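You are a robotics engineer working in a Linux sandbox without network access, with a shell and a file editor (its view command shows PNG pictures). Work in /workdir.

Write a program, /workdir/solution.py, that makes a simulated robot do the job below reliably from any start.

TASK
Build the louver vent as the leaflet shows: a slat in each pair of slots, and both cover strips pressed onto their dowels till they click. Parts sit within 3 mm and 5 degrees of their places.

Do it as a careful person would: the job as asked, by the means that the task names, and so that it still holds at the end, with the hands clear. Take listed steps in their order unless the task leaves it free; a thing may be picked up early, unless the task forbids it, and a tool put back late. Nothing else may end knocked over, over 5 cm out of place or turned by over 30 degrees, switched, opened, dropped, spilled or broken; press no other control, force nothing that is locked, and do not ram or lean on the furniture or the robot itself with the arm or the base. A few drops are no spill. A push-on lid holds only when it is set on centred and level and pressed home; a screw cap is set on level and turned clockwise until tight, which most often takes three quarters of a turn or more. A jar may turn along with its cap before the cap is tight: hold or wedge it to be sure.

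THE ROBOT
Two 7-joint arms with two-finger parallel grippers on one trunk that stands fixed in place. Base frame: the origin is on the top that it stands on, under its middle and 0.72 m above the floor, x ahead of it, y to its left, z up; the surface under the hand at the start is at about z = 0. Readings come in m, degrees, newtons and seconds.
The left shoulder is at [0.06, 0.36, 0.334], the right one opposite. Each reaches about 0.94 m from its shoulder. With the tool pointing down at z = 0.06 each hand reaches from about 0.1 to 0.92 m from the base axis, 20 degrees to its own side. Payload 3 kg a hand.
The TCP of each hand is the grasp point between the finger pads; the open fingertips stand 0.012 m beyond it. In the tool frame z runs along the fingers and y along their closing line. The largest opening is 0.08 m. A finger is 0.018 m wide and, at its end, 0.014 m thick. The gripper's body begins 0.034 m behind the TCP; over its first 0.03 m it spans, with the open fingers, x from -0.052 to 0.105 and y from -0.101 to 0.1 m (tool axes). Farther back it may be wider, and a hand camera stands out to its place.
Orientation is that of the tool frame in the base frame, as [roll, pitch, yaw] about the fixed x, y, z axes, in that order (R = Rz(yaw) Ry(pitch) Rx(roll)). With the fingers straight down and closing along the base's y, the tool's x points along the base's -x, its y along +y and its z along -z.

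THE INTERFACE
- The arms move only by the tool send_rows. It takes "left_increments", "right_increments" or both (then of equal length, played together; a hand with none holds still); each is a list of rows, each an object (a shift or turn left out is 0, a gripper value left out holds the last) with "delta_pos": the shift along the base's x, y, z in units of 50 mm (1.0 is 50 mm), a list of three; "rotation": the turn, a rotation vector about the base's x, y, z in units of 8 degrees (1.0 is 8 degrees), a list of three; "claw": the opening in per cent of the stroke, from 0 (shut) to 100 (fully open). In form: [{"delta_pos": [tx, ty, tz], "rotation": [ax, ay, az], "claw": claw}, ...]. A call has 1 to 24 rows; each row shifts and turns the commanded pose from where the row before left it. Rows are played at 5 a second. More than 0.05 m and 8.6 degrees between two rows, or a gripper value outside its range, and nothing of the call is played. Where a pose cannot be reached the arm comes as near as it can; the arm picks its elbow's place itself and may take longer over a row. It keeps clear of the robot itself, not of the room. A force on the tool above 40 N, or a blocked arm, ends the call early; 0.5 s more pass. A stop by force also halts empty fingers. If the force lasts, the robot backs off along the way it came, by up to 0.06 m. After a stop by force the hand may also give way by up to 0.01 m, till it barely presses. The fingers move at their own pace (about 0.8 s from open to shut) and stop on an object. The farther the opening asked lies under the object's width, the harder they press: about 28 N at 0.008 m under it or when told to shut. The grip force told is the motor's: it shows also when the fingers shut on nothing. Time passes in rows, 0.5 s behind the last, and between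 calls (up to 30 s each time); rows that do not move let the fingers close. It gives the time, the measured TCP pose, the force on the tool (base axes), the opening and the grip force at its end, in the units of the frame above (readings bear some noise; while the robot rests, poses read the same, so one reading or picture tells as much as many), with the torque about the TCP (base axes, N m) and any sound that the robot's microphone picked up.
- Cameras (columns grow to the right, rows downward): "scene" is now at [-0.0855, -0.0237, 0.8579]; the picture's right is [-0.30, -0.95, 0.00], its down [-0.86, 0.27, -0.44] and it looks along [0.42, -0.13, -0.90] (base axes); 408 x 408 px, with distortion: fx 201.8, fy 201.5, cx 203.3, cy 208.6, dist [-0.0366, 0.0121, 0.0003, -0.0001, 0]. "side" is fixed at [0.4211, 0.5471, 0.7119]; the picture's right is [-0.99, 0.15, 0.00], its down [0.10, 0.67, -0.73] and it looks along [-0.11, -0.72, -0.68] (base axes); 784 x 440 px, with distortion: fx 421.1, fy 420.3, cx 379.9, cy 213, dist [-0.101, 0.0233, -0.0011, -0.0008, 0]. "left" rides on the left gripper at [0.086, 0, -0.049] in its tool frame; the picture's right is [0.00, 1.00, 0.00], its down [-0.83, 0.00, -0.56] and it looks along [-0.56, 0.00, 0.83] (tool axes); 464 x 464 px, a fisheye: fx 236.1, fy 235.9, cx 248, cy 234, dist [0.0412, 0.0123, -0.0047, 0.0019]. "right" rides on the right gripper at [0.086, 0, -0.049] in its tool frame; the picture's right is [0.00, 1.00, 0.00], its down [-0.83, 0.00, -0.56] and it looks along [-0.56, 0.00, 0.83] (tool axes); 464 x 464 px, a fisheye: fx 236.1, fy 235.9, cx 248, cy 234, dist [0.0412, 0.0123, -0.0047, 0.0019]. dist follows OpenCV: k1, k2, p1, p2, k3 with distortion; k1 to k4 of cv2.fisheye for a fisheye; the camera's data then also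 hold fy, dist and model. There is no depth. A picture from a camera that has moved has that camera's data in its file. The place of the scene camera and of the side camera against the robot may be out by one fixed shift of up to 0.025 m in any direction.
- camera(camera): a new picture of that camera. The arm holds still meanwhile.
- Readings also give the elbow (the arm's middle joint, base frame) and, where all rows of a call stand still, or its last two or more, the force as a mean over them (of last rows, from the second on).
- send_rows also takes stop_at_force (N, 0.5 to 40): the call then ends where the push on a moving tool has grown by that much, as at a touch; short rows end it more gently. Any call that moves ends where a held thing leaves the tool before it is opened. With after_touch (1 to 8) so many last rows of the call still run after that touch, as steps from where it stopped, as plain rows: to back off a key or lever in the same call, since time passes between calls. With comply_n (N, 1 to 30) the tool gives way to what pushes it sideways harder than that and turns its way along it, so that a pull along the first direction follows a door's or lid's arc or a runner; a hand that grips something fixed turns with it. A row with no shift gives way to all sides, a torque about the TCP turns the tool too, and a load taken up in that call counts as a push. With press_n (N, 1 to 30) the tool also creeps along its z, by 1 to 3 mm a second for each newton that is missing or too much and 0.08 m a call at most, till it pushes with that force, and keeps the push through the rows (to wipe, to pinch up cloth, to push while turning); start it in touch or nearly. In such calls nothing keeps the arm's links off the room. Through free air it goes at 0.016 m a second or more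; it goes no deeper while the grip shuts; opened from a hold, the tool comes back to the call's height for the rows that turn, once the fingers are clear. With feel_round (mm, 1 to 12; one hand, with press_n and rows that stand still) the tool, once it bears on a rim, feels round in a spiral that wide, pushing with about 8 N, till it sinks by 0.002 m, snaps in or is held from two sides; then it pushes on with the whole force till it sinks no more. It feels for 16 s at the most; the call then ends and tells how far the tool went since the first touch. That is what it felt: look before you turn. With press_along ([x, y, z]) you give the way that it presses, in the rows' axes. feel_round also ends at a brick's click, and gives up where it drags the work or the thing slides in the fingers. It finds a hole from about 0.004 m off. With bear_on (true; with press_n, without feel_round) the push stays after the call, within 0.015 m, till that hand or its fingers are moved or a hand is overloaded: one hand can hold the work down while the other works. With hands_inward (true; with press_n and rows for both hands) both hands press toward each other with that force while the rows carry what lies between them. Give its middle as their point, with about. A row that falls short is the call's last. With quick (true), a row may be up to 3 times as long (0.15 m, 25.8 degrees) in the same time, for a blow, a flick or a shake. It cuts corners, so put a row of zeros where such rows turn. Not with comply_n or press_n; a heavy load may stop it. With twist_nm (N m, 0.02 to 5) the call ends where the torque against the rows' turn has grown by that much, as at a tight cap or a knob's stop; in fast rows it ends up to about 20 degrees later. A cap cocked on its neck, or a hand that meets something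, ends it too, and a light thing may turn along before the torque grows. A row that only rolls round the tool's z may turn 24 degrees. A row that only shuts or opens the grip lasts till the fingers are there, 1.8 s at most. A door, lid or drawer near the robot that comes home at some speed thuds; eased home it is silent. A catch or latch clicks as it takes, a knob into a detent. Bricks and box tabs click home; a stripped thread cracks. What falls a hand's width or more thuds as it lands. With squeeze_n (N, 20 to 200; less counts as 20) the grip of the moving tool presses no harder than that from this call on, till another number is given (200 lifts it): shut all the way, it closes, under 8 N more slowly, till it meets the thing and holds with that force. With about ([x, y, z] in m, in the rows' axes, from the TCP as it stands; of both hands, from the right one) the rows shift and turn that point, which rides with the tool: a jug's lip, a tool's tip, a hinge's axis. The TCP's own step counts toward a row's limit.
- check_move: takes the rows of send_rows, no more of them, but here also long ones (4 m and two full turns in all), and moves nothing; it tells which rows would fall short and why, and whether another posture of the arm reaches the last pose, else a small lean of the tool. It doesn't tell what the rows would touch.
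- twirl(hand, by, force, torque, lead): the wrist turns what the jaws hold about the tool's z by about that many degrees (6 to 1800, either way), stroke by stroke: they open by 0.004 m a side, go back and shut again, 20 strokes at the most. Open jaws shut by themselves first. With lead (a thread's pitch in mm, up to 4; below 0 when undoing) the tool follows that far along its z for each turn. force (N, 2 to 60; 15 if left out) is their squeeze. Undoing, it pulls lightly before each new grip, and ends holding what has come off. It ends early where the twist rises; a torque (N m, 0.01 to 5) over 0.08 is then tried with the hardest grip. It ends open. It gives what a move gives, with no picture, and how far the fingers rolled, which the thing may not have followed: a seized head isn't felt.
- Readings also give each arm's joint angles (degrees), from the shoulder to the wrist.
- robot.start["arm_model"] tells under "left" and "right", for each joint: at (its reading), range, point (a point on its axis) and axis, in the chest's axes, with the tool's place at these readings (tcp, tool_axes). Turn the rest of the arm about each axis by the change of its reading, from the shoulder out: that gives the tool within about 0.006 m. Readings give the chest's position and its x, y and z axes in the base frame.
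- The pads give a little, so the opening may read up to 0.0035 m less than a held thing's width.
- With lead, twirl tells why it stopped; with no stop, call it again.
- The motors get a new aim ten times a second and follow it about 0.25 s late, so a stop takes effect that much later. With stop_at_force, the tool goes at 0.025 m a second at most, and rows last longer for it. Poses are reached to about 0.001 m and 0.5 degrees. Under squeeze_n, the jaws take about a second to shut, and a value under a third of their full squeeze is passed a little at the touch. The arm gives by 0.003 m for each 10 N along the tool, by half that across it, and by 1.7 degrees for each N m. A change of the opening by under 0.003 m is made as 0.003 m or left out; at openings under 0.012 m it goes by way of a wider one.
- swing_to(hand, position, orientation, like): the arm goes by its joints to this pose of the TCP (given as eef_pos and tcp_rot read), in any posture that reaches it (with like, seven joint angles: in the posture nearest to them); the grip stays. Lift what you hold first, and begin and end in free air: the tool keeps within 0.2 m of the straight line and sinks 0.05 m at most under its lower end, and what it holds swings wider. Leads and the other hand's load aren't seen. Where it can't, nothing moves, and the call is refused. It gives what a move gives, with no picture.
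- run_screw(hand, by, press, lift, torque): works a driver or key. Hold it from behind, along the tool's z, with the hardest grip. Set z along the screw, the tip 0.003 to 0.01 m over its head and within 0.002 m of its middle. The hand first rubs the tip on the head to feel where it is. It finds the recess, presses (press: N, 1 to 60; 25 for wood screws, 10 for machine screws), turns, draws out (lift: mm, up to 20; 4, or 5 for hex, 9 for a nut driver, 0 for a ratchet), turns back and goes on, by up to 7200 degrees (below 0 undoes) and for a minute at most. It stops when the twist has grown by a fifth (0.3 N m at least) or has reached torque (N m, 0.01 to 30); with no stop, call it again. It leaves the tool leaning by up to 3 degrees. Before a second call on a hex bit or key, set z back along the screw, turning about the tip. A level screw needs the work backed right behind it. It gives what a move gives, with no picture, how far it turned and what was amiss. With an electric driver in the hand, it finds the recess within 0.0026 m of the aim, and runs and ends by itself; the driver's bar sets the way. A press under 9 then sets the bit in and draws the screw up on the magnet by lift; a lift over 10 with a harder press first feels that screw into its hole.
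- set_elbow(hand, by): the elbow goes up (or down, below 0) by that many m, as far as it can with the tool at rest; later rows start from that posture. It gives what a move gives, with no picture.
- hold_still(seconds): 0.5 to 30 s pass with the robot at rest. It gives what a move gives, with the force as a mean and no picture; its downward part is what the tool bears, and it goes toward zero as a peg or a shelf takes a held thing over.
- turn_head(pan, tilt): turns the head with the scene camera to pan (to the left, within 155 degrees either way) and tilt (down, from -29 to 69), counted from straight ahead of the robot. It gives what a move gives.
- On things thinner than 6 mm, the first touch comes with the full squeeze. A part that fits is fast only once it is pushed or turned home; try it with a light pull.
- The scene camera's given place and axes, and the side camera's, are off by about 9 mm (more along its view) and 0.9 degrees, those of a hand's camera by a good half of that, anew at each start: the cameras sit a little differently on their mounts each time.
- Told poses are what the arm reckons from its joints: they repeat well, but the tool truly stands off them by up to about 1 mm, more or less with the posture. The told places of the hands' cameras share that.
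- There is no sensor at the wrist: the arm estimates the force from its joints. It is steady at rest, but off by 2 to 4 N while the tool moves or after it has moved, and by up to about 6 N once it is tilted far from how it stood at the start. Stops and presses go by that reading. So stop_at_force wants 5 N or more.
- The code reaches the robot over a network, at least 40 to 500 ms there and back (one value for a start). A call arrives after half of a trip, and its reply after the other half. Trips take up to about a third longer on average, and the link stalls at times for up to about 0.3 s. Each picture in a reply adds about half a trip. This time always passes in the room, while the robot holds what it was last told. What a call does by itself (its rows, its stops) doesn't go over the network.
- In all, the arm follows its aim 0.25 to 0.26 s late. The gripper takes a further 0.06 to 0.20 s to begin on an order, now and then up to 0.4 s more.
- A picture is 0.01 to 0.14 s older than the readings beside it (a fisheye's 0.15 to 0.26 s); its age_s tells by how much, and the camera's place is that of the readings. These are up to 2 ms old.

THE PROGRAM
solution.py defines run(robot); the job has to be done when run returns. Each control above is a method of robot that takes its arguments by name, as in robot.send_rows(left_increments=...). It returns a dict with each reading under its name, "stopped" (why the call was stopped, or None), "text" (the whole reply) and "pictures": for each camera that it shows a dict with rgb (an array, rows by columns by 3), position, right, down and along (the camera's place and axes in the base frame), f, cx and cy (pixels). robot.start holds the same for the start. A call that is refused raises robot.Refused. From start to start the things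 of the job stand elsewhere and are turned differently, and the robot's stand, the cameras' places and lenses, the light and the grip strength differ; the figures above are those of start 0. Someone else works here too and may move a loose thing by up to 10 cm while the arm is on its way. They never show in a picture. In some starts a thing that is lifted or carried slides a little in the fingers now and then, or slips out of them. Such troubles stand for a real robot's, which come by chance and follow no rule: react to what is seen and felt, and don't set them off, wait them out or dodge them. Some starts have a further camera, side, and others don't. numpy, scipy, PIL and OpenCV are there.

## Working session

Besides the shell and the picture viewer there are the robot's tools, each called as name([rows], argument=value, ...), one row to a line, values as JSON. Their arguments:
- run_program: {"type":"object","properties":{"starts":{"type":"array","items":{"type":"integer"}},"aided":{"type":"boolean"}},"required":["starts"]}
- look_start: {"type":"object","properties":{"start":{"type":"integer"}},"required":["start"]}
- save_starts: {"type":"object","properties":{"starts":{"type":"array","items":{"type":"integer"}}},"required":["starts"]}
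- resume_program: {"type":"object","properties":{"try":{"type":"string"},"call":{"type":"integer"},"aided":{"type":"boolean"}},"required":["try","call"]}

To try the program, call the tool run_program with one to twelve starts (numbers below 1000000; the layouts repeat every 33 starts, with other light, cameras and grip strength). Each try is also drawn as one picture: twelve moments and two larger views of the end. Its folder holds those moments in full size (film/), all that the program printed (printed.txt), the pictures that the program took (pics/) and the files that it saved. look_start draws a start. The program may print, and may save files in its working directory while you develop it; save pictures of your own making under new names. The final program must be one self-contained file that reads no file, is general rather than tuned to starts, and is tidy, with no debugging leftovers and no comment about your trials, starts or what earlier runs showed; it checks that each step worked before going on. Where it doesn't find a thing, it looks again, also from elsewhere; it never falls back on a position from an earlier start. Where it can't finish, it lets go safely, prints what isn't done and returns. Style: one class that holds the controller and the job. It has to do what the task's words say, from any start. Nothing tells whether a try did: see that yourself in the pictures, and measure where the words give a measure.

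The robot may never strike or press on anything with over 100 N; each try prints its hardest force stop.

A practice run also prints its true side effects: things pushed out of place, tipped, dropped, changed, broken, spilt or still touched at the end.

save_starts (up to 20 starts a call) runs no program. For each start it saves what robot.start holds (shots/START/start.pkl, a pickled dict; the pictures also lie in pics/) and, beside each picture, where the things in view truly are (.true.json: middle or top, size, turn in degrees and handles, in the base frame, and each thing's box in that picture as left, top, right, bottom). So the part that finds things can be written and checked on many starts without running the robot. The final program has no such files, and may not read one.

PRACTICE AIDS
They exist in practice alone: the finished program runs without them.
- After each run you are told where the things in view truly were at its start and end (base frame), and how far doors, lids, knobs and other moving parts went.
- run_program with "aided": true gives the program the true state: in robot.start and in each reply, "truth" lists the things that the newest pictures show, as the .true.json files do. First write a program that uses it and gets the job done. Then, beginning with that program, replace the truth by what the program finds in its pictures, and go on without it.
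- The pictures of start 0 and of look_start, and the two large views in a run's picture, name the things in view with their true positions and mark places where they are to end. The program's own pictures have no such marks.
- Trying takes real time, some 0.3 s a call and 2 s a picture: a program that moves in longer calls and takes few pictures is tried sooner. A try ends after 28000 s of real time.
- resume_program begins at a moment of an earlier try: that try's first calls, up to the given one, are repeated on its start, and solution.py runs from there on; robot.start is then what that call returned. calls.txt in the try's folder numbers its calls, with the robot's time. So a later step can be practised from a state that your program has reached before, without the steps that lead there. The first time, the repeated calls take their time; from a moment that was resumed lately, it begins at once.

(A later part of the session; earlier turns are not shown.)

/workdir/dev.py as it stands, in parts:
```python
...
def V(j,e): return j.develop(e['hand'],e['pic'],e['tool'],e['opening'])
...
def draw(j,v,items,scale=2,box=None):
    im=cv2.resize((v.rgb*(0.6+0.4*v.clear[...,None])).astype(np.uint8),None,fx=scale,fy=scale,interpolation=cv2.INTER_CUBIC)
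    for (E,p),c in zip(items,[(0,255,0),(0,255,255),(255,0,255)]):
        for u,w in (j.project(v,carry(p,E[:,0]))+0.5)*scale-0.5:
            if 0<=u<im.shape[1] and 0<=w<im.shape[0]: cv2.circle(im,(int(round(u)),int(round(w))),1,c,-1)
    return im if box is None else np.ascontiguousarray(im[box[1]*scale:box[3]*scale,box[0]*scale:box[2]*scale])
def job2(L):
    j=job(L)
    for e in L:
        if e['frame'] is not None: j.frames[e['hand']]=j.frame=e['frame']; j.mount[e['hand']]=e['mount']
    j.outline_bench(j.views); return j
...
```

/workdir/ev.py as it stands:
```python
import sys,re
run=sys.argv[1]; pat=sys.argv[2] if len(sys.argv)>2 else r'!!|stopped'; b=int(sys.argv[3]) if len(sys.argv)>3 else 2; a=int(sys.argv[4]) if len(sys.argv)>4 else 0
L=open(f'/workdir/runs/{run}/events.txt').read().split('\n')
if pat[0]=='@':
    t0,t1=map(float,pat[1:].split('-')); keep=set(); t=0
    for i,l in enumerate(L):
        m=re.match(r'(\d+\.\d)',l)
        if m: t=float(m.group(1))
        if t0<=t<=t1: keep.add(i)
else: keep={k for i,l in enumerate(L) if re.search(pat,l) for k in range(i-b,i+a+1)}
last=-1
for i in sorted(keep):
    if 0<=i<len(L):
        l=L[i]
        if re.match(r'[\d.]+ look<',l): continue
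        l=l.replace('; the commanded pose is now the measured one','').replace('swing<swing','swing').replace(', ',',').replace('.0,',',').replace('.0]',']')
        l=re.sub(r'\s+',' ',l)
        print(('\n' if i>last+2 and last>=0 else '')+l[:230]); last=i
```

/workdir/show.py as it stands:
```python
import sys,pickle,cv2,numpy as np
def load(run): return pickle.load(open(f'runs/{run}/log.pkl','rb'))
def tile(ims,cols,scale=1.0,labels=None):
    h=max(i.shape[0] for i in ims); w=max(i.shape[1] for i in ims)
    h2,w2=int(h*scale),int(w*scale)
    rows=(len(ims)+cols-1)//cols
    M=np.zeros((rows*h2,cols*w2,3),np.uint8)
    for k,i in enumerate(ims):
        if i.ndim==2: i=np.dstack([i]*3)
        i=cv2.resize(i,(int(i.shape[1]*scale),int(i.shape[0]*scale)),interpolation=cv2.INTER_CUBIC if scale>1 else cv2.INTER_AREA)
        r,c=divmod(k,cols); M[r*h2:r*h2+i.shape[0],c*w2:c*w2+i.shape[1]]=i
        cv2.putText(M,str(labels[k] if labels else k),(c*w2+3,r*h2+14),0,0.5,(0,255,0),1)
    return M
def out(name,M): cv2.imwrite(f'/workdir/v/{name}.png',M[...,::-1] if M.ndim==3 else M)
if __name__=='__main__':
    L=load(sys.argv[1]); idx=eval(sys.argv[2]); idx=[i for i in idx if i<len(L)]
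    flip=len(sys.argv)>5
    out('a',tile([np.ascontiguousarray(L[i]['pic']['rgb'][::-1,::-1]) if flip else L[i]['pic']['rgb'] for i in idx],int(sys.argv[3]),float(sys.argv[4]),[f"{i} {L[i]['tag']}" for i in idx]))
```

run_program(starts=[100,101,102,103,104,105,106,107,108,109,110,111])

```text
start 100: the program ran to its end; ended at 517 s after 384 calls; force stops 0; side effects: none; picture: runs/039_start100/film.png
truly, at the start (base frame, m): louver slat middle [0.462, 0.498, 0.031], turned -88.0 degrees; louver slat middle [0.463, 0.458, 0.031], turned -88.0 degrees; louver slat middle [0.464, 0.418, 0.031], turned -88.0 degrees; louver slat middle [0.465, 0.378, 0.031], turned -88.0 degrees; louver slat middle [0.32, -0.186, 0.031], turned -91.0 degrees; louver slat middle [0.319, -0.226, 0.031], turned -91.0 degrees; louver slat middle [0.319, -0.266, 0.031], turned -91.0 degrees; louver slat middle [0.318, -0.306, 0.031], turned -91.0 degrees; louver slat middle [0.317, -0.346, 0.031], turned -91.0 degrees; cover strip middle [0.157, -0.021, 0.006], turned -77.0 degrees; cover strip middle [0.249, 0.073, 0.006], turned -85.0 degrees; slat stand middle [0.464, 0.438, 0.012], turned 2.0 degrees; leaflet middle [0.692, 0.199, 0.133], turned -90.0 degrees; spring clamp middle [0.751, 0.536, 0.012], turned -98.0 degrees; folding rule middle [0.73, -0.4, 0.017], turned -80.0 degrees; slat stand middle [0.319, -0.266, 0.012], turned -1.0 degrees
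truly, at the end (base frame, m): louver slat middle [0.444, 0.183, 0.02], turned -90.0 degrees; louver slat middle [0.445, 0.155, 0.02], turned -90.0 degrees; louver slat middle [0.444, 0.127, 0.02], turned -90.0 degrees; louver slat middle [0.445, 0.099, 0.02], turned -90.0 degrees; louver slat middle [0.444, -0.041, 0.02], turned -90.0 degrees; louver slat middle [0.445, -0.013, 0.02], turned -90.0 degrees; louver slat middle [0.445, 0.015, 0.02], turned -90.0 degrees; louver slat middle [0.445, 0.043, 0.02], turned -90.0 degrees; louver slat middle [0.444, 0.071, 0.02], turned -90.0 degrees; cover strip middle [0.362, 0.07, 0.042], turned -90.0 degrees; cover strip middle [0.528, 0.07, 0.042], turned -90.0 degrees
empty [] covers 2 forced 0

start 101: the program ran to its end; ended at 623 s after 488 calls; force stops 0; side effects: none; picture: runs/039_start101/film.png
truly, at the start (base frame, m): louver slat middle [0.571, 0.379, 0.031], turned -117.0 degrees; louver slat middle [0.552, 0.344, 0.031], turned -117.0 degrees; louver slat middle [0.534, 0.308, 0.031], turned -117.0 degrees; louver slat middle [0.516, 0.272, 0.031], turned -117.0 degrees; louver slat middle [0.418, -0.296, 0.031], turned -92.0 degrees; louver slat middle [0.417, -0.336, 0.031], turned -92.0 degrees; louver slat middle [0.415, -0.376, 0.031], turned -92.0 degrees; louver slat middle [0.413, -0.416, 0.031], turned -92.0 degrees; louver slat middle [0.412, -0.456, 0.031], turned -92.0 degrees; cover strip middle [0.176, 0.014, 0.006], turned 93.0 degrees; cover strip middle [0.274, -0.044, 0.006], turned -87.0 degrees; leaflet middle [0.719, 0.0, 0.133], turned -90.0 degrees; louver frame middle [0.445, -0.03, 0.023], turned -90.0 degrees; slat stand middle [0.543, 0.326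, 0.012], turned -27.0 degrees; slat stand middle [0.415, -0.376, 0.012], turned -2.0 degrees; folding rule middle [0.73, -0.5, 0.017], turned -80.0 degrees
truly, at the end (base frame, m): louver slat middle [0.445, 0.027, 0.02], turned -90.0 degrees; louver slat middle [0.445, -0.001, 0.02], turned -90.0 degrees; louver slat middle [0.445, -0.057, 0.02], turned -90.0 degrees; louver slat middle [0.444, -0.085, 0.02], turned -90.0 degrees; louver slat middle [0.445, -0.141, 0.02], turned -90.0 degrees; louver slat middle [0.445, -0.113, 0.02], turned -90.0 degrees; louver slat middle [0.445, -0.029, 0.02], turned -90.0 degrees; louver slat middle [0.445, 0.055, 0.02], turned -90.0 degrees; louver slat middle [0.445, 0.083, 0.02], turned 90.0 degrees; cover strip middle [0.362, -0.029, 0.042], turned 90.0 degrees; cover strip middle [0.528, -0.029, 0.042], turned -90.0 degrees
empty [] covers 2 forced 0 215s insert_slat x; 439s SLIP; 439s sweep x; 439s insert_slat x

start 102: the program ran to its end; ended at 641 s after 487 calls; force stops 0; side effects: none; picture: runs/039_start102/film.png
truly, at the start (base frame, m): louver slat middle [0.384, 0.471, 0.031], turned -108.0 degrees; louver slat middle [0.372, 0.433, 0.031], turned -108.0 degrees; louver slat middle [0.36, 0.394, 0.031], turned -108.0 degrees; louver slat middle [0.348, 0.356, 0.031], turned -108.0 degrees; louver slat middle [0.459, -0.213, 0.031], turned -90.0 degrees; louver slat middle [0.458, -0.253, 0.031], turned -90.0 degrees; louver slat middle [0.458, -0.293, 0.031], turned -90.0 degrees; louver slat middle [0.458, -0.333, 0.031], turned -90.0 degrees; louver slat middle [0.458, -0.373, 0.031], turned -90.0 degrees; cover strip middle [0.141, 0.124, 0.006], turned -92.0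 degrees; cover strip middle [0.264, 0.09, 0.006], turned -81.0 degrees; slat stand middle [0.458, -0.293, 0.012], turned 0.0 degrees; leaflet middle [0.696, 0.084, 0.133], turned -89.0 degrees; slat stand middle [0.366, 0.414, 0.012], turned -18.0 degrees; spring clamp middle [0.751, 0.536, 0.012], turned -98.0 degrees; folding rule middle [0.73, -0.4, 0.017], turned -80.0 degrees
truly, at the end (base frame, m): louver slat middle [0.445, 0.127, 0.02], turned -90.0 degrees; louver slat middle [0.445, 0.155, 0.02], turned -90.0 degrees; louver slat middle [0.444, 0.183, 0.02], turned -90.0 degrees; louver slat middle [0.444, 0.043, 0.02], turned -90.0 degrees; louver slat middle [0.445, -0.041, 0.02], turned -90.0 degrees; louver slat middle [0.444, -0.013, 0.02], turned -90.0 degrees; louver slat middle [0.445, 0.015, 0.02], turned -90.0 degrees; louver slat middle [0.445, 0.071, 0.02], turned -90.0 degrees; louver slat middle [0.444, 0.099, 0.02], turned -90.0 degrees; cover strip middle [0.362, 0.07, 0.042], turned -90.0 degrees; cover strip middle [0.528, 0.07, 0.042], turned -90.0 degrees
empty [] covers 2 forced 0 84s slat_is_home x; 133s hand_over x; 407s swing failed left [0.393 0.464 0.125]; 524s locate_strip x

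start 103: the program ran to its end; ended at 860 s after 624 calls; force stops 0; side effects: none; picture: runs/039_start103/film.png
truly, at the start (base frame, m): louver slat middle [0.486, 0.457, 0.031], turned -90.0 degrees; louver slat middle [0.486, 0.417, 0.031], turned -90.0 degrees; louver slat middle [0.486, 0.377, 0.031], turned -90.0 degrees; louver slat middle [0.486, 0.337, 0.031], turned -90.0 degrees; louver slat middle [0.349, -0.263, 0.031], turned -116.0 degrees; louver slat middle [0.332, -0.299, 0.031], turned -116.0 degrees; louver slat middle [0.314, -0.335, 0.031], turned -116.0 degrees; louver slat middle [0.297, -0.371, 0.031], turned -116.0 degrees; louver slat middle [0.28, -0.407, 0.031], turned -116.0 degrees; cover strip middle [0.135, 0.073, 0.006], turned 68.0 degrees; cover strip middle [0.251, 0.025, 0.006], turned -93.0 degrees; leaflet middle [0.687, 0.097, 0.133], turned -87.0 degrees; slat stand middle [0.314, -0.335, 0.012], turned -26.0 degrees; slat stand middle [0.486, 0.397, 0.012], turned 0.0 degrees; folding rule middle [0.73, -0.45, 0.017], turned -80.0 degrees; spring clamp middle [0.751, 0.486, 0.012], turned -98.0 degrees
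truly, at the end (base frame, m): louver slat middle [0.445, 0.077, 0.02], turned -90.0 degrees; louver slat middle [0.445, 0.049, 0.02], turned -90.0 degrees; louver slat middle [0.445, 0.021, 0.02], turned -90.0 degrees; louver slat middle [0.445, -0.007, 0.02], turned -90.0 degrees; louver slat middle [0.445, -0.091, 0.02], turned -90.0 degrees; louver slat middle [0.445, -0.063, 0.02], turned -90.0 degrees; louver slat middle [0.445, -0.035, 0.02], turned -90.0 degrees; louver slat middle [0.445, 0.105, 0.02], turned -90.0 degrees; louver slat middle [0.445, 0.133, 0.02], turned -90.0 degrees; cover strip middle [0.135, 0.073, 0.006], turned 68.0 degrees; cover strip middle [0.518, 0.021, 0.042], turned -94.0 degrees
Not finished, a cover strip would not go on.
0 slats and 2 cover strips are not in place.
empty [] covers 0 forced 0 332s swing failed left [ 0.28  -0.407  0.125]; 339s swing failed left [ 0.28  -0.407  0.125]; 339s travel x; 369s swing failed left [ 0.28  -0.404  0.125]; 372s swing failed left [ 0.28  -0.404  0.125]; 372s travel x; 556s press_strip x; 577s drag

start 104: the program ran to its end; ended at 588 s after 391 calls; force stops 0; side effects: none; picture: runs/039_start104/film.png
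truly, at the start (base frame, m): louver slat middle [0.502, 0.44, 0.031], turned -113.0 degrees; louver slat middle [0.487, 0.403, 0.031], turned -113.0 degrees; louver slat middle [0.471, 0.367, 0.031], turned -113.0 degrees; louver slat middle [0.456, 0.33, 0.031], turned -113.0 degrees; louver slat middle [0.423, -0.179, 0.031], turned -99.0 degrees; louver slat middle [0.417, -0.219, 0.031], turned -99.0 degrees; louver slat middle [0.411, -0.258, 0.031], turned -99.0 degrees; louver slat middle [0.405, -0.298, 0.031], turned -99.0 degrees; louver slat middle [0.399, -0.338, 0.031], turned -99.0 degrees; cover strip middle [0.133, 0.105, 0.006], turned -87.0 degrees; cover strip middle [0.236, -0.076, 0.006], turned -104.0 degrees; leaflet middle [0.706, -0.041, 0.133], turned -85.0 degrees; slat stand middle [0.411, -0.258, 0.012], turned -9.0 degrees; slat stand middle [0.479, 0.385, 0.012], turned -23.0 degrees; louver frame middle [0.445, 0.07, 0.023], turned -90.0 degrees; folding rule middle [0.73, -0.4, 0.017], turned -80.0 degrees
truly, at the end (base frame, m): louver slat middle [0.445, 0.183, 0.02], turned -90.0 degrees; louver slat middle [0.446, 0.099, 0.02], turned -90.0 degrees; louver slat middle [0.445, 0.155, 0.02], turned -90.0 degrees; louver slat middle [0.445, 0.127, 0.02], turned -90.0 degrees; louver slat middle [0.445, -0.041, 0.02], turned -90.0 degrees; louver slat middle [0.445, -0.013, 0.02], turned -90.0 degrees; louver slat middle [0.445, 0.015, 0.02], turned -90.0 degrees; louver slat middle [0.445, 0.043, 0.02], turned -90.0 degrees; louver slat middle [0.446, 0.071, 0.02], turned -90.0 degrees; cover strip middle [0.362, 0.071, 0.042], turned -90.0 degrees; cover strip middle [0.528, 0.071, 0.042], turned -90.0 degrees
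empty [] covers 2 forced 0 513s take x

start 105: the program ran to its end; ended at 662 s after 514 calls; force stops 0; side effects: none; picture: runs/039_start105/film.png
truly, at the start (base frame, m): louver slat middle [0.512, 0.385, 0.031], turned -117.0 degrees; louver slat middle [0.494, 0.349, 0.031], turned -117.0 degrees; louver slat middle [0.476, 0.314, 0.031], turned -117.0 degrees; louver slat middle [0.458, 0.278, 0.031], turned -117.0 degrees; louver slat middle [0.477, -0.334, 0.031], turned -116.0 degrees; louver slat middle [0.459, -0.37, 0.031], turned -116.0 degrees; louver slat middle [0.441, -0.406, 0.031], turned -116.0 degrees; louver slat middle [0.424, -0.442, 0.031], turned -116.0 degrees; louver slat middle [0.406, -0.478, 0.031], turned -116.0 degrees; cover strip middle [0.15, 0.097, 0.006], turned 76.0 degrees; cover strip middle [0.242, -0.147, 0.006], turned -93.0 degrees; louver frame middle [0.445, -0.03, 0.023], turned -90.0 degrees; slat stand middle [0.441, -0.406, 0.012], turned -26.0 degrees; slat stand middle [0.485, 0.332, 0.012], turned -27.0 degrees; folding rule middle [0.73, -0.5, 0.017], turned -80.0 degrees; leaflet middle [0.723, -0.118, 0.133], turned -91.0 degrees
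truly, at the end (base frame, m): louver slat middle [0.445, 0.026, 0.02], turned -90.0 degrees; louver slat middle [0.445, -0.002, 0.02], turned -90.0 degrees; louver slat middle [0.445, -0.03, 0.02], turned -90.0 degrees; louver slat middle [0.445, -0.086, 0.02], turned -90.0 degrees; louver slat middle [0.445, -0.142, 0.02], turned -90.0 degrees; louver slat middle [0.446, -0.114, 0.02], turned -90.0 degrees; louver slat middle [0.445, -0.058, 0.02], turned -90.0 degrees; louver slat middle [0.445, 0.054, 0.02], turned -90.0 degrees; louver slat middle [0.445, 0.082, 0.02], turned -90.0 degrees; cover strip middle [0.362, -0.031, 0.042], turned 90.0 degrees; cover strip middle [0.528, -0.03, 0.042], turned -90.0 degrees
empty [] covers 2 forced 0 373s insert_slat x; 500s SLIP; 536s SLIP

start 106: the program ran to its end; ended at 476 s after 380 calls; force stops 0; side effects: none; picture: runs/039_start106/film.png
truly, at the start (base frame, m): louver slat middle [0.431, 0.491, 0.031], turned -104.0 degrees; louver slat middle [0.421, 0.452, 0.031], turned -104.0 degrees; louver slat middle [0.411, 0.413, 0.031], turned -104.0 degrees; louver slat middle [0.402, 0.374, 0.031], turned -104.0 degrees; louver slat middle [0.465, -0.218, 0.031], turned -91.0 degrees; louver slat middle [0.464, -0.258, 0.031], turned -91.0 degrees; louver slat middle [0.464, -0.298, 0.031], turned -91.0 degrees; louver slat middle [0.463, -0.338, 0.031], turned -91.0 degrees; louver slat middle [0.462, -0.378, 0.031], turned -91.0 degrees; cover strip middle [0.174, -0.114, 0.006], turned -129.0 degrees; cover strip middle [0.274, 0.405, 0.006], turned 89.0 degrees; leaflet middle [0.694, 0.026, 0.133], turned -88.0 degrees; folding rule middle [0.73, -0.4, 0.017], turned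 -80.0 degrees; slat stand middle [0.464, -0.298, 0.012], turned -1.0 degrees; slat stand middle [0.416, 0.433, 0.012], turned -14.0 degrees; louver frame middle [0.445, 0.07, 0.023], turned -90.0 degrees
truly, at the end (base frame, m): louver slat middle [0.445, 0.127, 0.02], turned -90.0 degrees; louver slat middle [0.444, 0.155, 0.02], turned -90.0 degrees; louver slat middle [0.445, 0.099, 0.02], turned -90.0 degrees; louver slat middle [0.445, 0.183, 0.02], turned -90.0 degrees; louver slat middle [0.445, -0.041, 0.02], turned -90.0 degrees; louver slat middle [0.445, -0.013, 0.02], turned -90.0 degrees; louver slat middle [0.445, 0.015, 0.02], turned -90.0 degrees; louver slat middle [0.445, 0.043, 0.02], turned -90.0 degrees; louver slat middle [0.445, 0.071, 0.02], turned -90.0 degrees; cover strip middle [0.528, 0.071, 0.042], turned -90.0 degrees; cover strip middle [0.362, 0.07, 0.042], turned 90.0 degrees
empty [] covers 2 forced 0

start 107: the program ran to its end; ended at 549 s after 377 calls; force stops 0; side effects: none; picture: runs/039_start107/film.png
truly, at the start (base frame, m): louver slat middle [0.518, 0.323, 0.031], turned -127.0 degrees; louver slat middle [0.494, 0.291, 0.031], turned -127.0 degrees; louver slat middle [0.47, 0.259, 0.031], turned -127.0 degrees; louver slat middle [0.446, 0.227, 0.031], turned -127.0 degrees; louver slat middle [0.36, -0.351, 0.031], turned -111.0 degrees; louver slat middle [0.346, -0.388, 0.031], turned -111.0 degrees; louver slat middle [0.331, -0.425, 0.031], turned -111.0 degrees; louver slat middle [0.317, -0.462, 0.031], turned -111.0 degrees; louver slat middle [0.302, -0.5, 0.031], turned -111.0 degrees; cover strip middle [0.148, -0.006, 0.006], turned -107.0 degrees; cover strip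 middle [0.261, -0.099, 0.006], turned -89.0 degrees; leaflet middle [0.697, -0.085, 0.133], turned -87.0 degrees; louver frame middle [0.445, -0.08, 0.023], turned -90.0 degrees; slat stand middle [0.331, -0.425, 0.012], turned -21.0 degrees; slat stand middle [0.482, 0.275, 0.012], turned -37.0 degrees; folding rule middle [0.73, -0.55, 0.017], turned -80.0 degrees
truly, at the end (base frame, m): louver slat middle [0.445, -0.051, 0.02], turned -90.0 degrees; louver slat middle [0.444, -0.135, 0.02], turned -90.0 degrees; louver slat middle [0.445, -0.079, 0.02], turned -90.0 degrees; louver slat middle [0.445, -0.107, 0.02], turned -90.0 degrees; louver slat middle [0.445, -0.191, 0.02], turned -90.0 degrees; louver slat middle [0.445, -0.163, 0.02], turned -90.0 degrees; louver slat middle [0.445, -0.023, 0.02], turned -90.0 degrees; louver slat middle [0.444, 0.005, 0.02], turned -90.0 degrees; louver slat middle [0.445, 0.033, 0.02], turned -90.0 degrees; cover strip middle [0.362, -0.079, 0.042], turned -90.0 degrees; cover strip middle [0.528, -0.079, 0.042], turned -90.0 degrees
empty [] covers 2 forced 0

start 108: the program ran to its end; ended at 570 s after 455 calls; force stops 0; side effects: none; picture: runs/039_start108/film.png
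truly, at the start (base frame, m): louver slat middle [0.335, 0.276, 0.031], turned -103.0 degrees; louver slat middle [0.326, 0.237, 0.031], turned -103.0 degrees; louver slat middle [0.318, 0.198, 0.031], turned -103.0 degrees; louver slat middle [0.309, 0.159, 0.031], turned -103.0 degrees; louver slat middle [0.344, -0.431, 0.031], turned -75.0 degrees; louver slat middle [0.354, -0.47, 0.031], turned -75.0 degrees; louver slat middle [0.364, -0.508, 0.031], turned -75.0 degrees; louver slat middle [0.374, -0.547, 0.031], turned -75.0 degrees; louver slat middle [0.385, -0.586, 0.031], turned -75.0 degrees; cover strip middle [0.113, -0.142, 0.006], turned 96.0 degrees; cover strip middle [0.265, -0.198, 0.006], turned -95.0 degrees; leaflet middle [0.714, -0.11, 0.133], turned -91.0 degrees; slat stand middle [0.364, -0.508, 0.012], turned 15.0 degrees; louver frame middle [0.445, -0.13, 0.023], turned -90.0 degrees
truly, at the end (base frame, m): louver slat middle [0.445, -0.129, 0.02], turned -90.0 degrees; louver slat middle [0.445, -0.157, 0.02], turned -90.0 degrees; louver slat middle [0.445, -0.185, 0.02], turned -90.0 degrees; louver slat middle [0.445, -0.213, 0.02], turned -90.0 degrees; louver slat middle [0.445, -0.017, 0.02], turned -90.0 degrees; louver slat middle [0.445, -0.045, 0.02], turned -90.0 degrees; louver slat middle [0.445, -0.073, 0.02], turned -90.0 degrees; louver slat middle [0.445, -0.101, 0.02], turned -90.0 degrees; louver slat middle [0.445, -0.241, 0.02], turned -90.0 degrees; cover strip middle [0.362, -0.13, 0.042], turned 90.0 degrees; cover strip middle [0.528, -0.129, 0.042], turned -90.0 degrees
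empty [] covers 2 forced 0 310s insert_slat x

start 109: the program ran to its end; ended at 461 s after 371 calls; force stops 0; side effects: none; picture: runs/039_start109/film.png
truly, at the start (base frame, m): louver slat middle [0.445, 0.251, 0.031], turned -74.0 degrees; louver slat middle [0.456, 0.213, 0.031], turned -74.0 degrees; louver slat middle [0.467, 0.174, 0.031], turned -74.0 degrees; louver slat middle [0.478, 0.136, 0.031], turned -74.0 degrees; louver slat middle [0.506, -0.435, 0.031], turned -115.0 degrees; louver slat middle [0.489, -0.471, 0.031], turned -115.0 degrees; louver slat middle [0.472, -0.507, 0.031], turned -115.0 degrees; louver slat middle [0.455, -0.544, 0.031], turned -115.0 degrees; louver slat middle [0.438, -0.58, 0.031], turned -115.0 degrees; cover strip middle [0.112, -0.136, 0.006], turned -77.0 degrees; cover strip middle [0.223, -0.091, 0.006], turned -86.0 degrees; leaflet middle [0.651, -0.129, 0.133], turned -94.0 degrees; slat stand middle [0.472, -0.507, 0.012], turned -25.0 degrees; louver frame middle [0.395, -0.13, 0.023], turned -90.0 degrees; slat stand middle [0.462, 0.194, 0.012], turned 16.0 degrees; folding rule middle [0.68, -0.6, 0.017], turned -80.0 degrees
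truly, at the end (base frame, m): louver slat middle [0.395, -0.073, 0.02], turned -90.0 degrees; louver slat middle [0.395, -0.101, 0.02], turned -90.0 degrees; louver slat middle [0.395, -0.129, 0.02], turned -90.0 degrees; louver slat middle [0.395, -0.157, 0.02], turned -90.0 degrees; louver slat middle [0.395, -0.241, 0.02], turned -90.0 degrees; louver slat middle [0.395, -0.213, 0.02], turned -90.0 degrees; louver slat middle [0.395, -0.185, 0.02], turned -90.0 degrees; louver slat middle [0.395, -0.045, 0.02], turned -90.0 degrees; louver slat middle [0.395, -0.017, 0.02], turned -90.0 degrees; cover strip middle [0.312, -0.129, 0.042], turned -90.0 degrees; cover strip middle [0.478, -0.129, 0.042], turned -90.0 degrees
empty [] covers 2 forced 0

start 110: the program ran to its end; ended at 656 s after 370 calls; force stops 0; side effects: none; picture: runs/039_start110/film.png
truly, at the start (base frame, m): louver slat middle [0.441, 0.414, 0.031], turned -86.0 degrees; louver slat middle [0.444, 0.375, 0.031], turned -86.0 degrees; louver slat middle [0.447, 0.335, 0.031], turned -86.0 degrees; louver slat middle [0.449, 0.295, 0.031], turned -86.0 degrees; louver slat middle [0.347, -0.325, 0.031], turned -60.0 degrees; louver slat middle [0.367, -0.36, 0.031], turned -60.0 degrees; louver slat middle [0.387, -0.394, 0.031], turned -60.0 degrees; louver slat middle [0.407, -0.429, 0.031], turned -60.0 degrees; louver slat middle [0.428, -0.464, 0.031], turned -60.0 degrees; cover strip middle [0.257, 0.154, 0.006], turned -86.0 degrees; cover strip middle [0.131, -0.144, 0.006], turned 101.0 degrees; leaflet middle [0.689, 0.034, 0.133], turned -87.0 degrees; slat stand middle [0.387, -0.394, 0.012], turned 30.0 degrees; folding rule middle [0.73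, -0.5, 0.017], turned -80.0 degrees; louver frame middle [0.445, -0.03, 0.023], turned -90.0 degrees; slat stand middle [0.445, 0.355, 0.012], turned 4.0 degrees
truly, at the end (base frame, m): louver slat middle [0.444, 0.055, 0.02], turned -90.0 degrees; louver slat middle [0.444, 0.027, 0.02], turned -90.0 degrees; louver slat middle [0.444, -0.001, 0.02], turned -90.0 degrees; louver slat middle [0.445, -0.085, 0.02], turned -90.0 degrees; louver slat middle [0.445, -0.141, 0.02], turned -90.0 degrees; louver slat middle [0.444, -0.113, 0.02], turned -90.0 degrees; louver slat middle [0.445, 0.083, 0.02], turned -90.0 degrees; louver slat middle [0.445, -0.029, 0.02], turned -90.0 degrees; louver slat middle [0.445, -0.057, 0.02], turned -90.0 degrees; cover strip middle [0.527, -0.03, 0.042], turned -90.0 degrees; cover strip middle [0.361, -0.03, 0.042], turned 90.0 degrees
empty [] covers 2 forced 0 360s swing failed right [ 0.34 -0.36  0.66]

start 111: the program ran to its end; ended at 507 s after 372 calls; force stops 0; side effects: none; picture: runs/039_start111/film.png
truly, at the start (base frame, m): louver slat middle [0.477, 0.421, 0.031], turned -57.0 degrees; louver slat middle [0.498, 0.387, 0.031], turned -57.0 degrees; louver slat middle [0.52, 0.353, 0.031], turned -57.0 degrees; louver slat middle [0.541, 0.32, 0.031], turned -57.0 degrees; louver slat middle [0.41, -0.261, 0.031], turned -57.0 degrees; louver slat middle [0.432, -0.294, 0.031], turned -57.0 degrees; louver slat middle [0.454, -0.328, 0.031], turned -57.0 degrees; louver slat middle [0.476, -0.361, 0.031], turned -57.0 degrees; louver slat middle [0.498, -0.394, 0.031], turned -57.0 degrees; cover strip middle [0.127, 0.045, 0.006], turned 72.0 degrees; cover strip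 middle [0.225, -0.001, 0.006], turned -90.0 degrees; leaflet middle [0.668, -0.014, 0.133], turned -89.0 degrees; slat stand middle [0.454, -0.328, 0.012], turned 33.0 degrees; folding rule middle [0.68, -0.45, 0.017], turned -80.0 degrees; slat stand middle [0.509, 0.37, 0.012], turned 33.0 degrees; louver frame middle [0.395, 0.02, 0.023], turned -90.0 degrees
truly, at the end (base frame, m): louver slat middle [0.395, 0.077, 0.02], turned -90.0 degrees; louver slat middle [0.395, 0.049, 0.02], turned -90.0 degrees; louver slat middle [0.395, 0.021, 0.02], turned -90.0 degrees; louver slat middle [0.395, -0.007, 0.02], turned -90.0 degrees; louver slat middle [0.395, -0.091, 0.02], turned -90.0 degrees; louver slat middle [0.395, -0.063, 0.02], turned -90.0 degrees; louver slat middle [0.396, -0.035, 0.02], turned -90.0 degrees; louver slat middle [0.395, 0.133, 0.02], turned -90.0 degrees; louver slat middle [0.395, 0.105, 0.02], turned -90.0 degrees; cover strip middle [0.312, 0.021, 0.042], turned -90.0 degrees; cover strip middle [0.478, 0.021, 0.042], turned -90.0 degrees
empty [] covers 2 forced 0
```

```bash
cd /workdir && python3 ev.py 039_start103 @515-640 | cut -c1-210 | grep -v 'look_round' | head -90
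```

```text
515.9 move<press_strip<build_strips l [527.4,121.7,60.5] [-179.8,-0.2,90.2] F=[0.6,0.4,-0.3] o=0.0 q=[24,25,2,131,-3,24,-61] ["stopped in row 9 (left hand): the force on the tool changed by as much as was asked
518.3 bear<press_strip<build_strips l [527.5,121.6,60.4] [180,0,90.1] F=[-2.9,1.4,14.1] o=0.0 q=[24,25,2,132,-3,24,-61] 
520.8 bear<press_strip<build_strips l [527.5,121.6,60.3] [179.9,0,90.1] F=[-1.7,3.5,24.1] o=0.0 q=[24,25,2,132,-3,24,-61] 
523.2 bear<press_strip<build_strips l [527.5,121.6,60.3] [179.8,0.1,90.1] F=[-1.3,2.1,30.1] o=0.0 q=[24,25,2,132,-3,23,-61] 
525.6 bear<press_strip<build_strips l [525.7,122.5,60.4] [180,0,90.1] F=[1.5,0.2,4.6] o=0.0 q=[24,25,3,132,-3,24,-61] 
526.4 move<lift_off<press_strip l [524,123.7,87.4] [-179.8,-0.2,90.1] F=[1.2,-0.1,-0.3] o=0.0 q=[24,20,3,133,-2,27,-61] 
529.2 move<press_strip<build_strips l [527.7,-78.9,76.6] [179.9,0,90.2] F=[-0.7,1.9,1] o=0.0 q=[38,37,6,106,-6,37,-43] 
531.4 move<press_strip<build_strips l [527.6,-79.1,60.3] [179.9,0.1,90.2] F=[-0.3,0.1,1.8] o=0.0 q=[38,39,6,106,-6,36,-43] ["stopped in row 8 (left hand): the force on the tool changed by as much as was asked; 
533.9 bear<press_strip<build_strips l [527.7,-79.2,60.3] [179.9,0.2,90.2] F=[-2.9,2.7,16.6] o=0.0 q=[38,39,6,106,-6,36,-43] 
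536.3 bear<press_strip<build_strips l [527.8,-79.2,60.2] [-179.8,0.1,90.2] F=[-3.3,2.9,23.6] o=0.0 q=[37,39,6,105,-6,36,-43] 
538.7 bear<press_strip<build_strips l [527.9,-79.2,60.1] [-179.1,0,90.2] F=[-3.3,1.6,30.9] o=0.0 q=[37,39,6,105,-6,37,-43] 
541.1 bear<press_strip<build_strips l [525.9,-77.2,60] [-178.8,-0.3,90.1] F=[-0.4,-1.7,5.2] o=0.0 q=[37,39,6,105,-6,37,-43] 
541.9 move<lift_off<press_strip l [524.3,-76.4,87.3] [-178.7,-0.5,90.1] F=[0.9,0,-0.4] o=0.0 q=[37,35,7,106,-5,40,-43] 
543.5 move<press_strip<build_strips l [528.6,21.5,76.4] [-180,-0.2,90] F=[-0.9,-1.5,0.4] o=0.0 q=[30,29,6,121,-6,31,-50] 
545.8 move<press_strip<build_strips l [528.9,20.9,60.5] [-180,-0.2,90] F=[0.9,-0.4,1.8] o=0.0 q=[30,31,6,120,-6,29,-50] ["stopped in row 8 (left hand): the force on the tool changed by as much as was asked; the
548.2 bear<press_strip<build_strips l [529.1,20.7,60.5] [179.9,-0.1,90] F=[-2.1,1.1,16.4] o=0.0 q=[30,31,6,120,-6,29,-50] 
550.6 bear<press_strip<build_strips l [529.1,20.7,60.5] [179.8,0,90] F=[-2.2,1,23.9] o=0.0 q=[30,31,6,120,-6,29,-50] 
553.1 bear<press_strip<build_strips l [529.2,20.7,60.4] [179.9,-0.1,90] F=[-2.1,0.2,29] o=0.0 q=[30,31,6,120,-6,29,-50] 
555.5 bear<press_strip<build_strips l [526.5,22.4,60.3] [-179.7,0,90] F=[1.6,-0.8,5.9] o=0.0 q=[29,31,6,121,-6,29,-50] 
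556.3 move<lift_off<press_strip l [525.3,22.7,87.6] [-179.7,0,90] F=[1.4,0.9,-1.4] o=0.0 q=[29,27,7,122,-6,32,-50] 
!! press_strip x
566.0 move<withdraw<travel l [445,21.6,220.2] [-179.9,-20.1,179.8] F=[1.4,1,-0.2] o=0.0801 q=[36,11,1,120,13,66,30] 
571.1 move<withdraw<travel l [445.3,130.7,159.7] [-179.9,-20,179.9] F=[1.7,1.2,0] o=0.0801 q=[30,8,-2,134,12,56,20] 
!! stray#55
!! drag
591.1 move<withdraw<travel l [445.3,41.7,220.4] [180,-19.9,179.9] F=[1.6,1.2,0.3] o=0.0801 q=[35,9,1,123,12,65,29] 
596.3 move<withdraw<travel l [445.6,152.5,160.5] [-180,-19.8,-180] F=[1.5,-0.7,1.3] o=0.0801 q=[24,7,1,136,10,56,18] 
!! stray#59
!! drag
618.4 move<withdraw<travel l [445.1,45.5,220] [180,-19.9,179.9] F=[1.6,0.8,1.2] o=0.0801 q=[37,8,-1,123,13,65,28] 
623.6 move<withdraw<travel l [445,155.4,159.7] [-180,-19.9,-180] F=[-0.2,0.1,0.4] o=0.0801 q=[24,6,1,136,10,56,18] 
!! stray#63
!! drag
```

View /workdir/runs/039_start103/film.png

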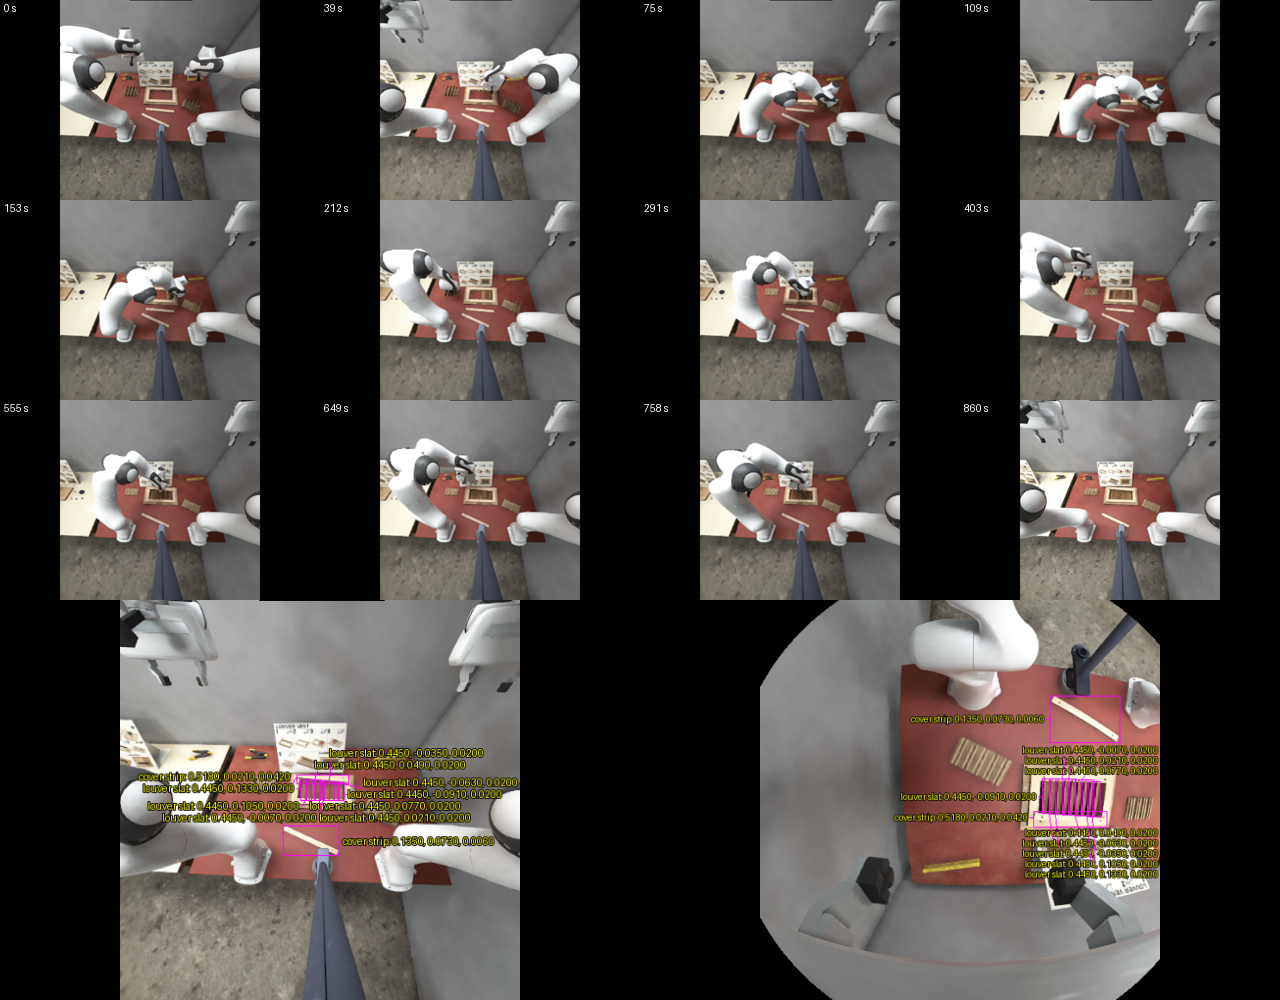

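```bash
cd /workdir && python3 ev.py 039_start103 @478-512 | cut -c1-260 | head -50; cat > q38.py <<'E'
from dev import *
L=load('039_start103'); j=job2(L)
print([(k,L[k]['tag']) for k in range(48,56)])
ims=[]
for k in (51,52,53,55):
    e=L[k]; v=V(j,e); ims.append(draw(j,v,[(f[0],f[2]) for f in e['fits'][-2:]],scale=2))
out('a',tile(ims,2))
E
python3 q38.py
```

```text
478.2 move<settle<set_strip l [527.2,72.4,65.4] [-179.6,-9.7,88.6] F=[-1.6,1.1,1] o=0.026 q=[38,28,-5,123,-10,35,-50] 
479.4 move<settle<set_strip l [527.4,71.9,65.1] [-179.9,-9.7,89.4] F=[-4.5,1.4,-0.1] o=0.0264 q=[38,28,-5,122,-10,35,-49] 
480.7 move<settle<set_strip l [527.6,71.8,66.5] [179.8,-9.8,89.7] F=[-4.1,-0.3,0] o=0.0264 q=[38,28,-5,123,-10,35,-48] 
481.9 move<settle<set_strip l [527.5,71.9,66.2] [-179.9,-9.7,90.3] F=[-2.6,-0.4,0.7] o=0.0266 q=[38,28,-5,122,-10,35,-48] 
483.6 move<set_strip<build_strips l [527.6,72.1,59.5] [180,-9.8,89.9] F=[-2.6,0.8,3.1] o=0.0264 q=[38,29,-5,122,-10,34,-48] ["stopped in row 5 (left hand): the force on the tool changed by as much as was asked; the commanded pose 
494.1 bear<set_strip<build_strips l [522.6,71.8,50.6] [179.2,-9.5,88.6] F=[-0.9,-0.1,1] o=0.0255 q=[38,30,-5,124,-12,32,-47] ['the left tool went since the first touch: [-0.0051,-0.0001,-0.0091]','stopped in row 5 (left hand): it 
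495.6 grip<set_strip<build_strips l [522.6,71.8,50.6] [179.2,-9.5,89.1] F=[-0.9,-0.1,0.4] o=0.0345 q=[38,30,-5,124,-12,32,-47] 
496.4 move<lift_off<set_strip l [521.9,72.5,80] [179.2,-9.5,89] F=[0.7,0.9,-0.7] o=0.0345 q=[38,25,-4,125,-12,35,-48] 
497.6 grip<press_strip<build_strips l [522.2,72.4,80.2] [179.2,-9.5,89.1] F=[0.2,0.9,-0.2] o=0.0 q=[38,26,-4,124,-12,35,-48] 
499.0 move<press_strip<build_strips l [528.2,20.3,76.6] [-180,0,90.2] F=[1.8,0.7,0.8] o=0.0 q=[33,29,2,121,-2,31,-52] 
501.2 move<press_strip<build_strips l [528,20.3,60.2] [-180,0,90.2] F=[-0.1,-0.1,0.8] o=0.0 q=[33,31,2,120,-3,29,-52] ["stopped in row 8 (left hand): the force on the tool changed by as much as was asked; the commanded pose now li
503.6 bear<press_strip<build_strips l [528.3,20.2,60.2] [179.9,0.1,90.2] F=[-3,1.8,15.2] o=0.0 q=[33,31,3,120,-3,29,-52] 
506.0 bear<press_strip<build_strips l [528.3,20.2,60.1] [179.8,0.1,90.2] F=[-3.9,2.2,25.1] o=0.0 q=[33,31,3,120,-3,29,-52] 
508.5 bear<press_strip<build_strips l [528.3,20.2,60.1] [179.9,0.1,90.2] F=[-2.9,1.6,30.2] o=0.0 q=[33,31,3,120,-3,29,-52] 
510.9 bear<press_strip<build_strips l [526.4,21.8,60.3] [-179.9,-0.2,90.2] F=[2.4,-1.6,5.1] o=0.0 q=[33,31,3,121,-3,29,-52] 
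511.9 move<lift_off<press_strip l [525.3,22.4,87.9] [-179.8,-0.3,90.2] F=[0.6,-0.1,1] o=0.0 q=[33,27,3,122,-3,32,-52] 
[(48, 'present'), (49, 'slat_is_home'), (50, 'fetch'), (51, 'present'), (52, 'look_round'), (53, 'look_round'), (54, 'look_round'), (55, 'look_round')]
```

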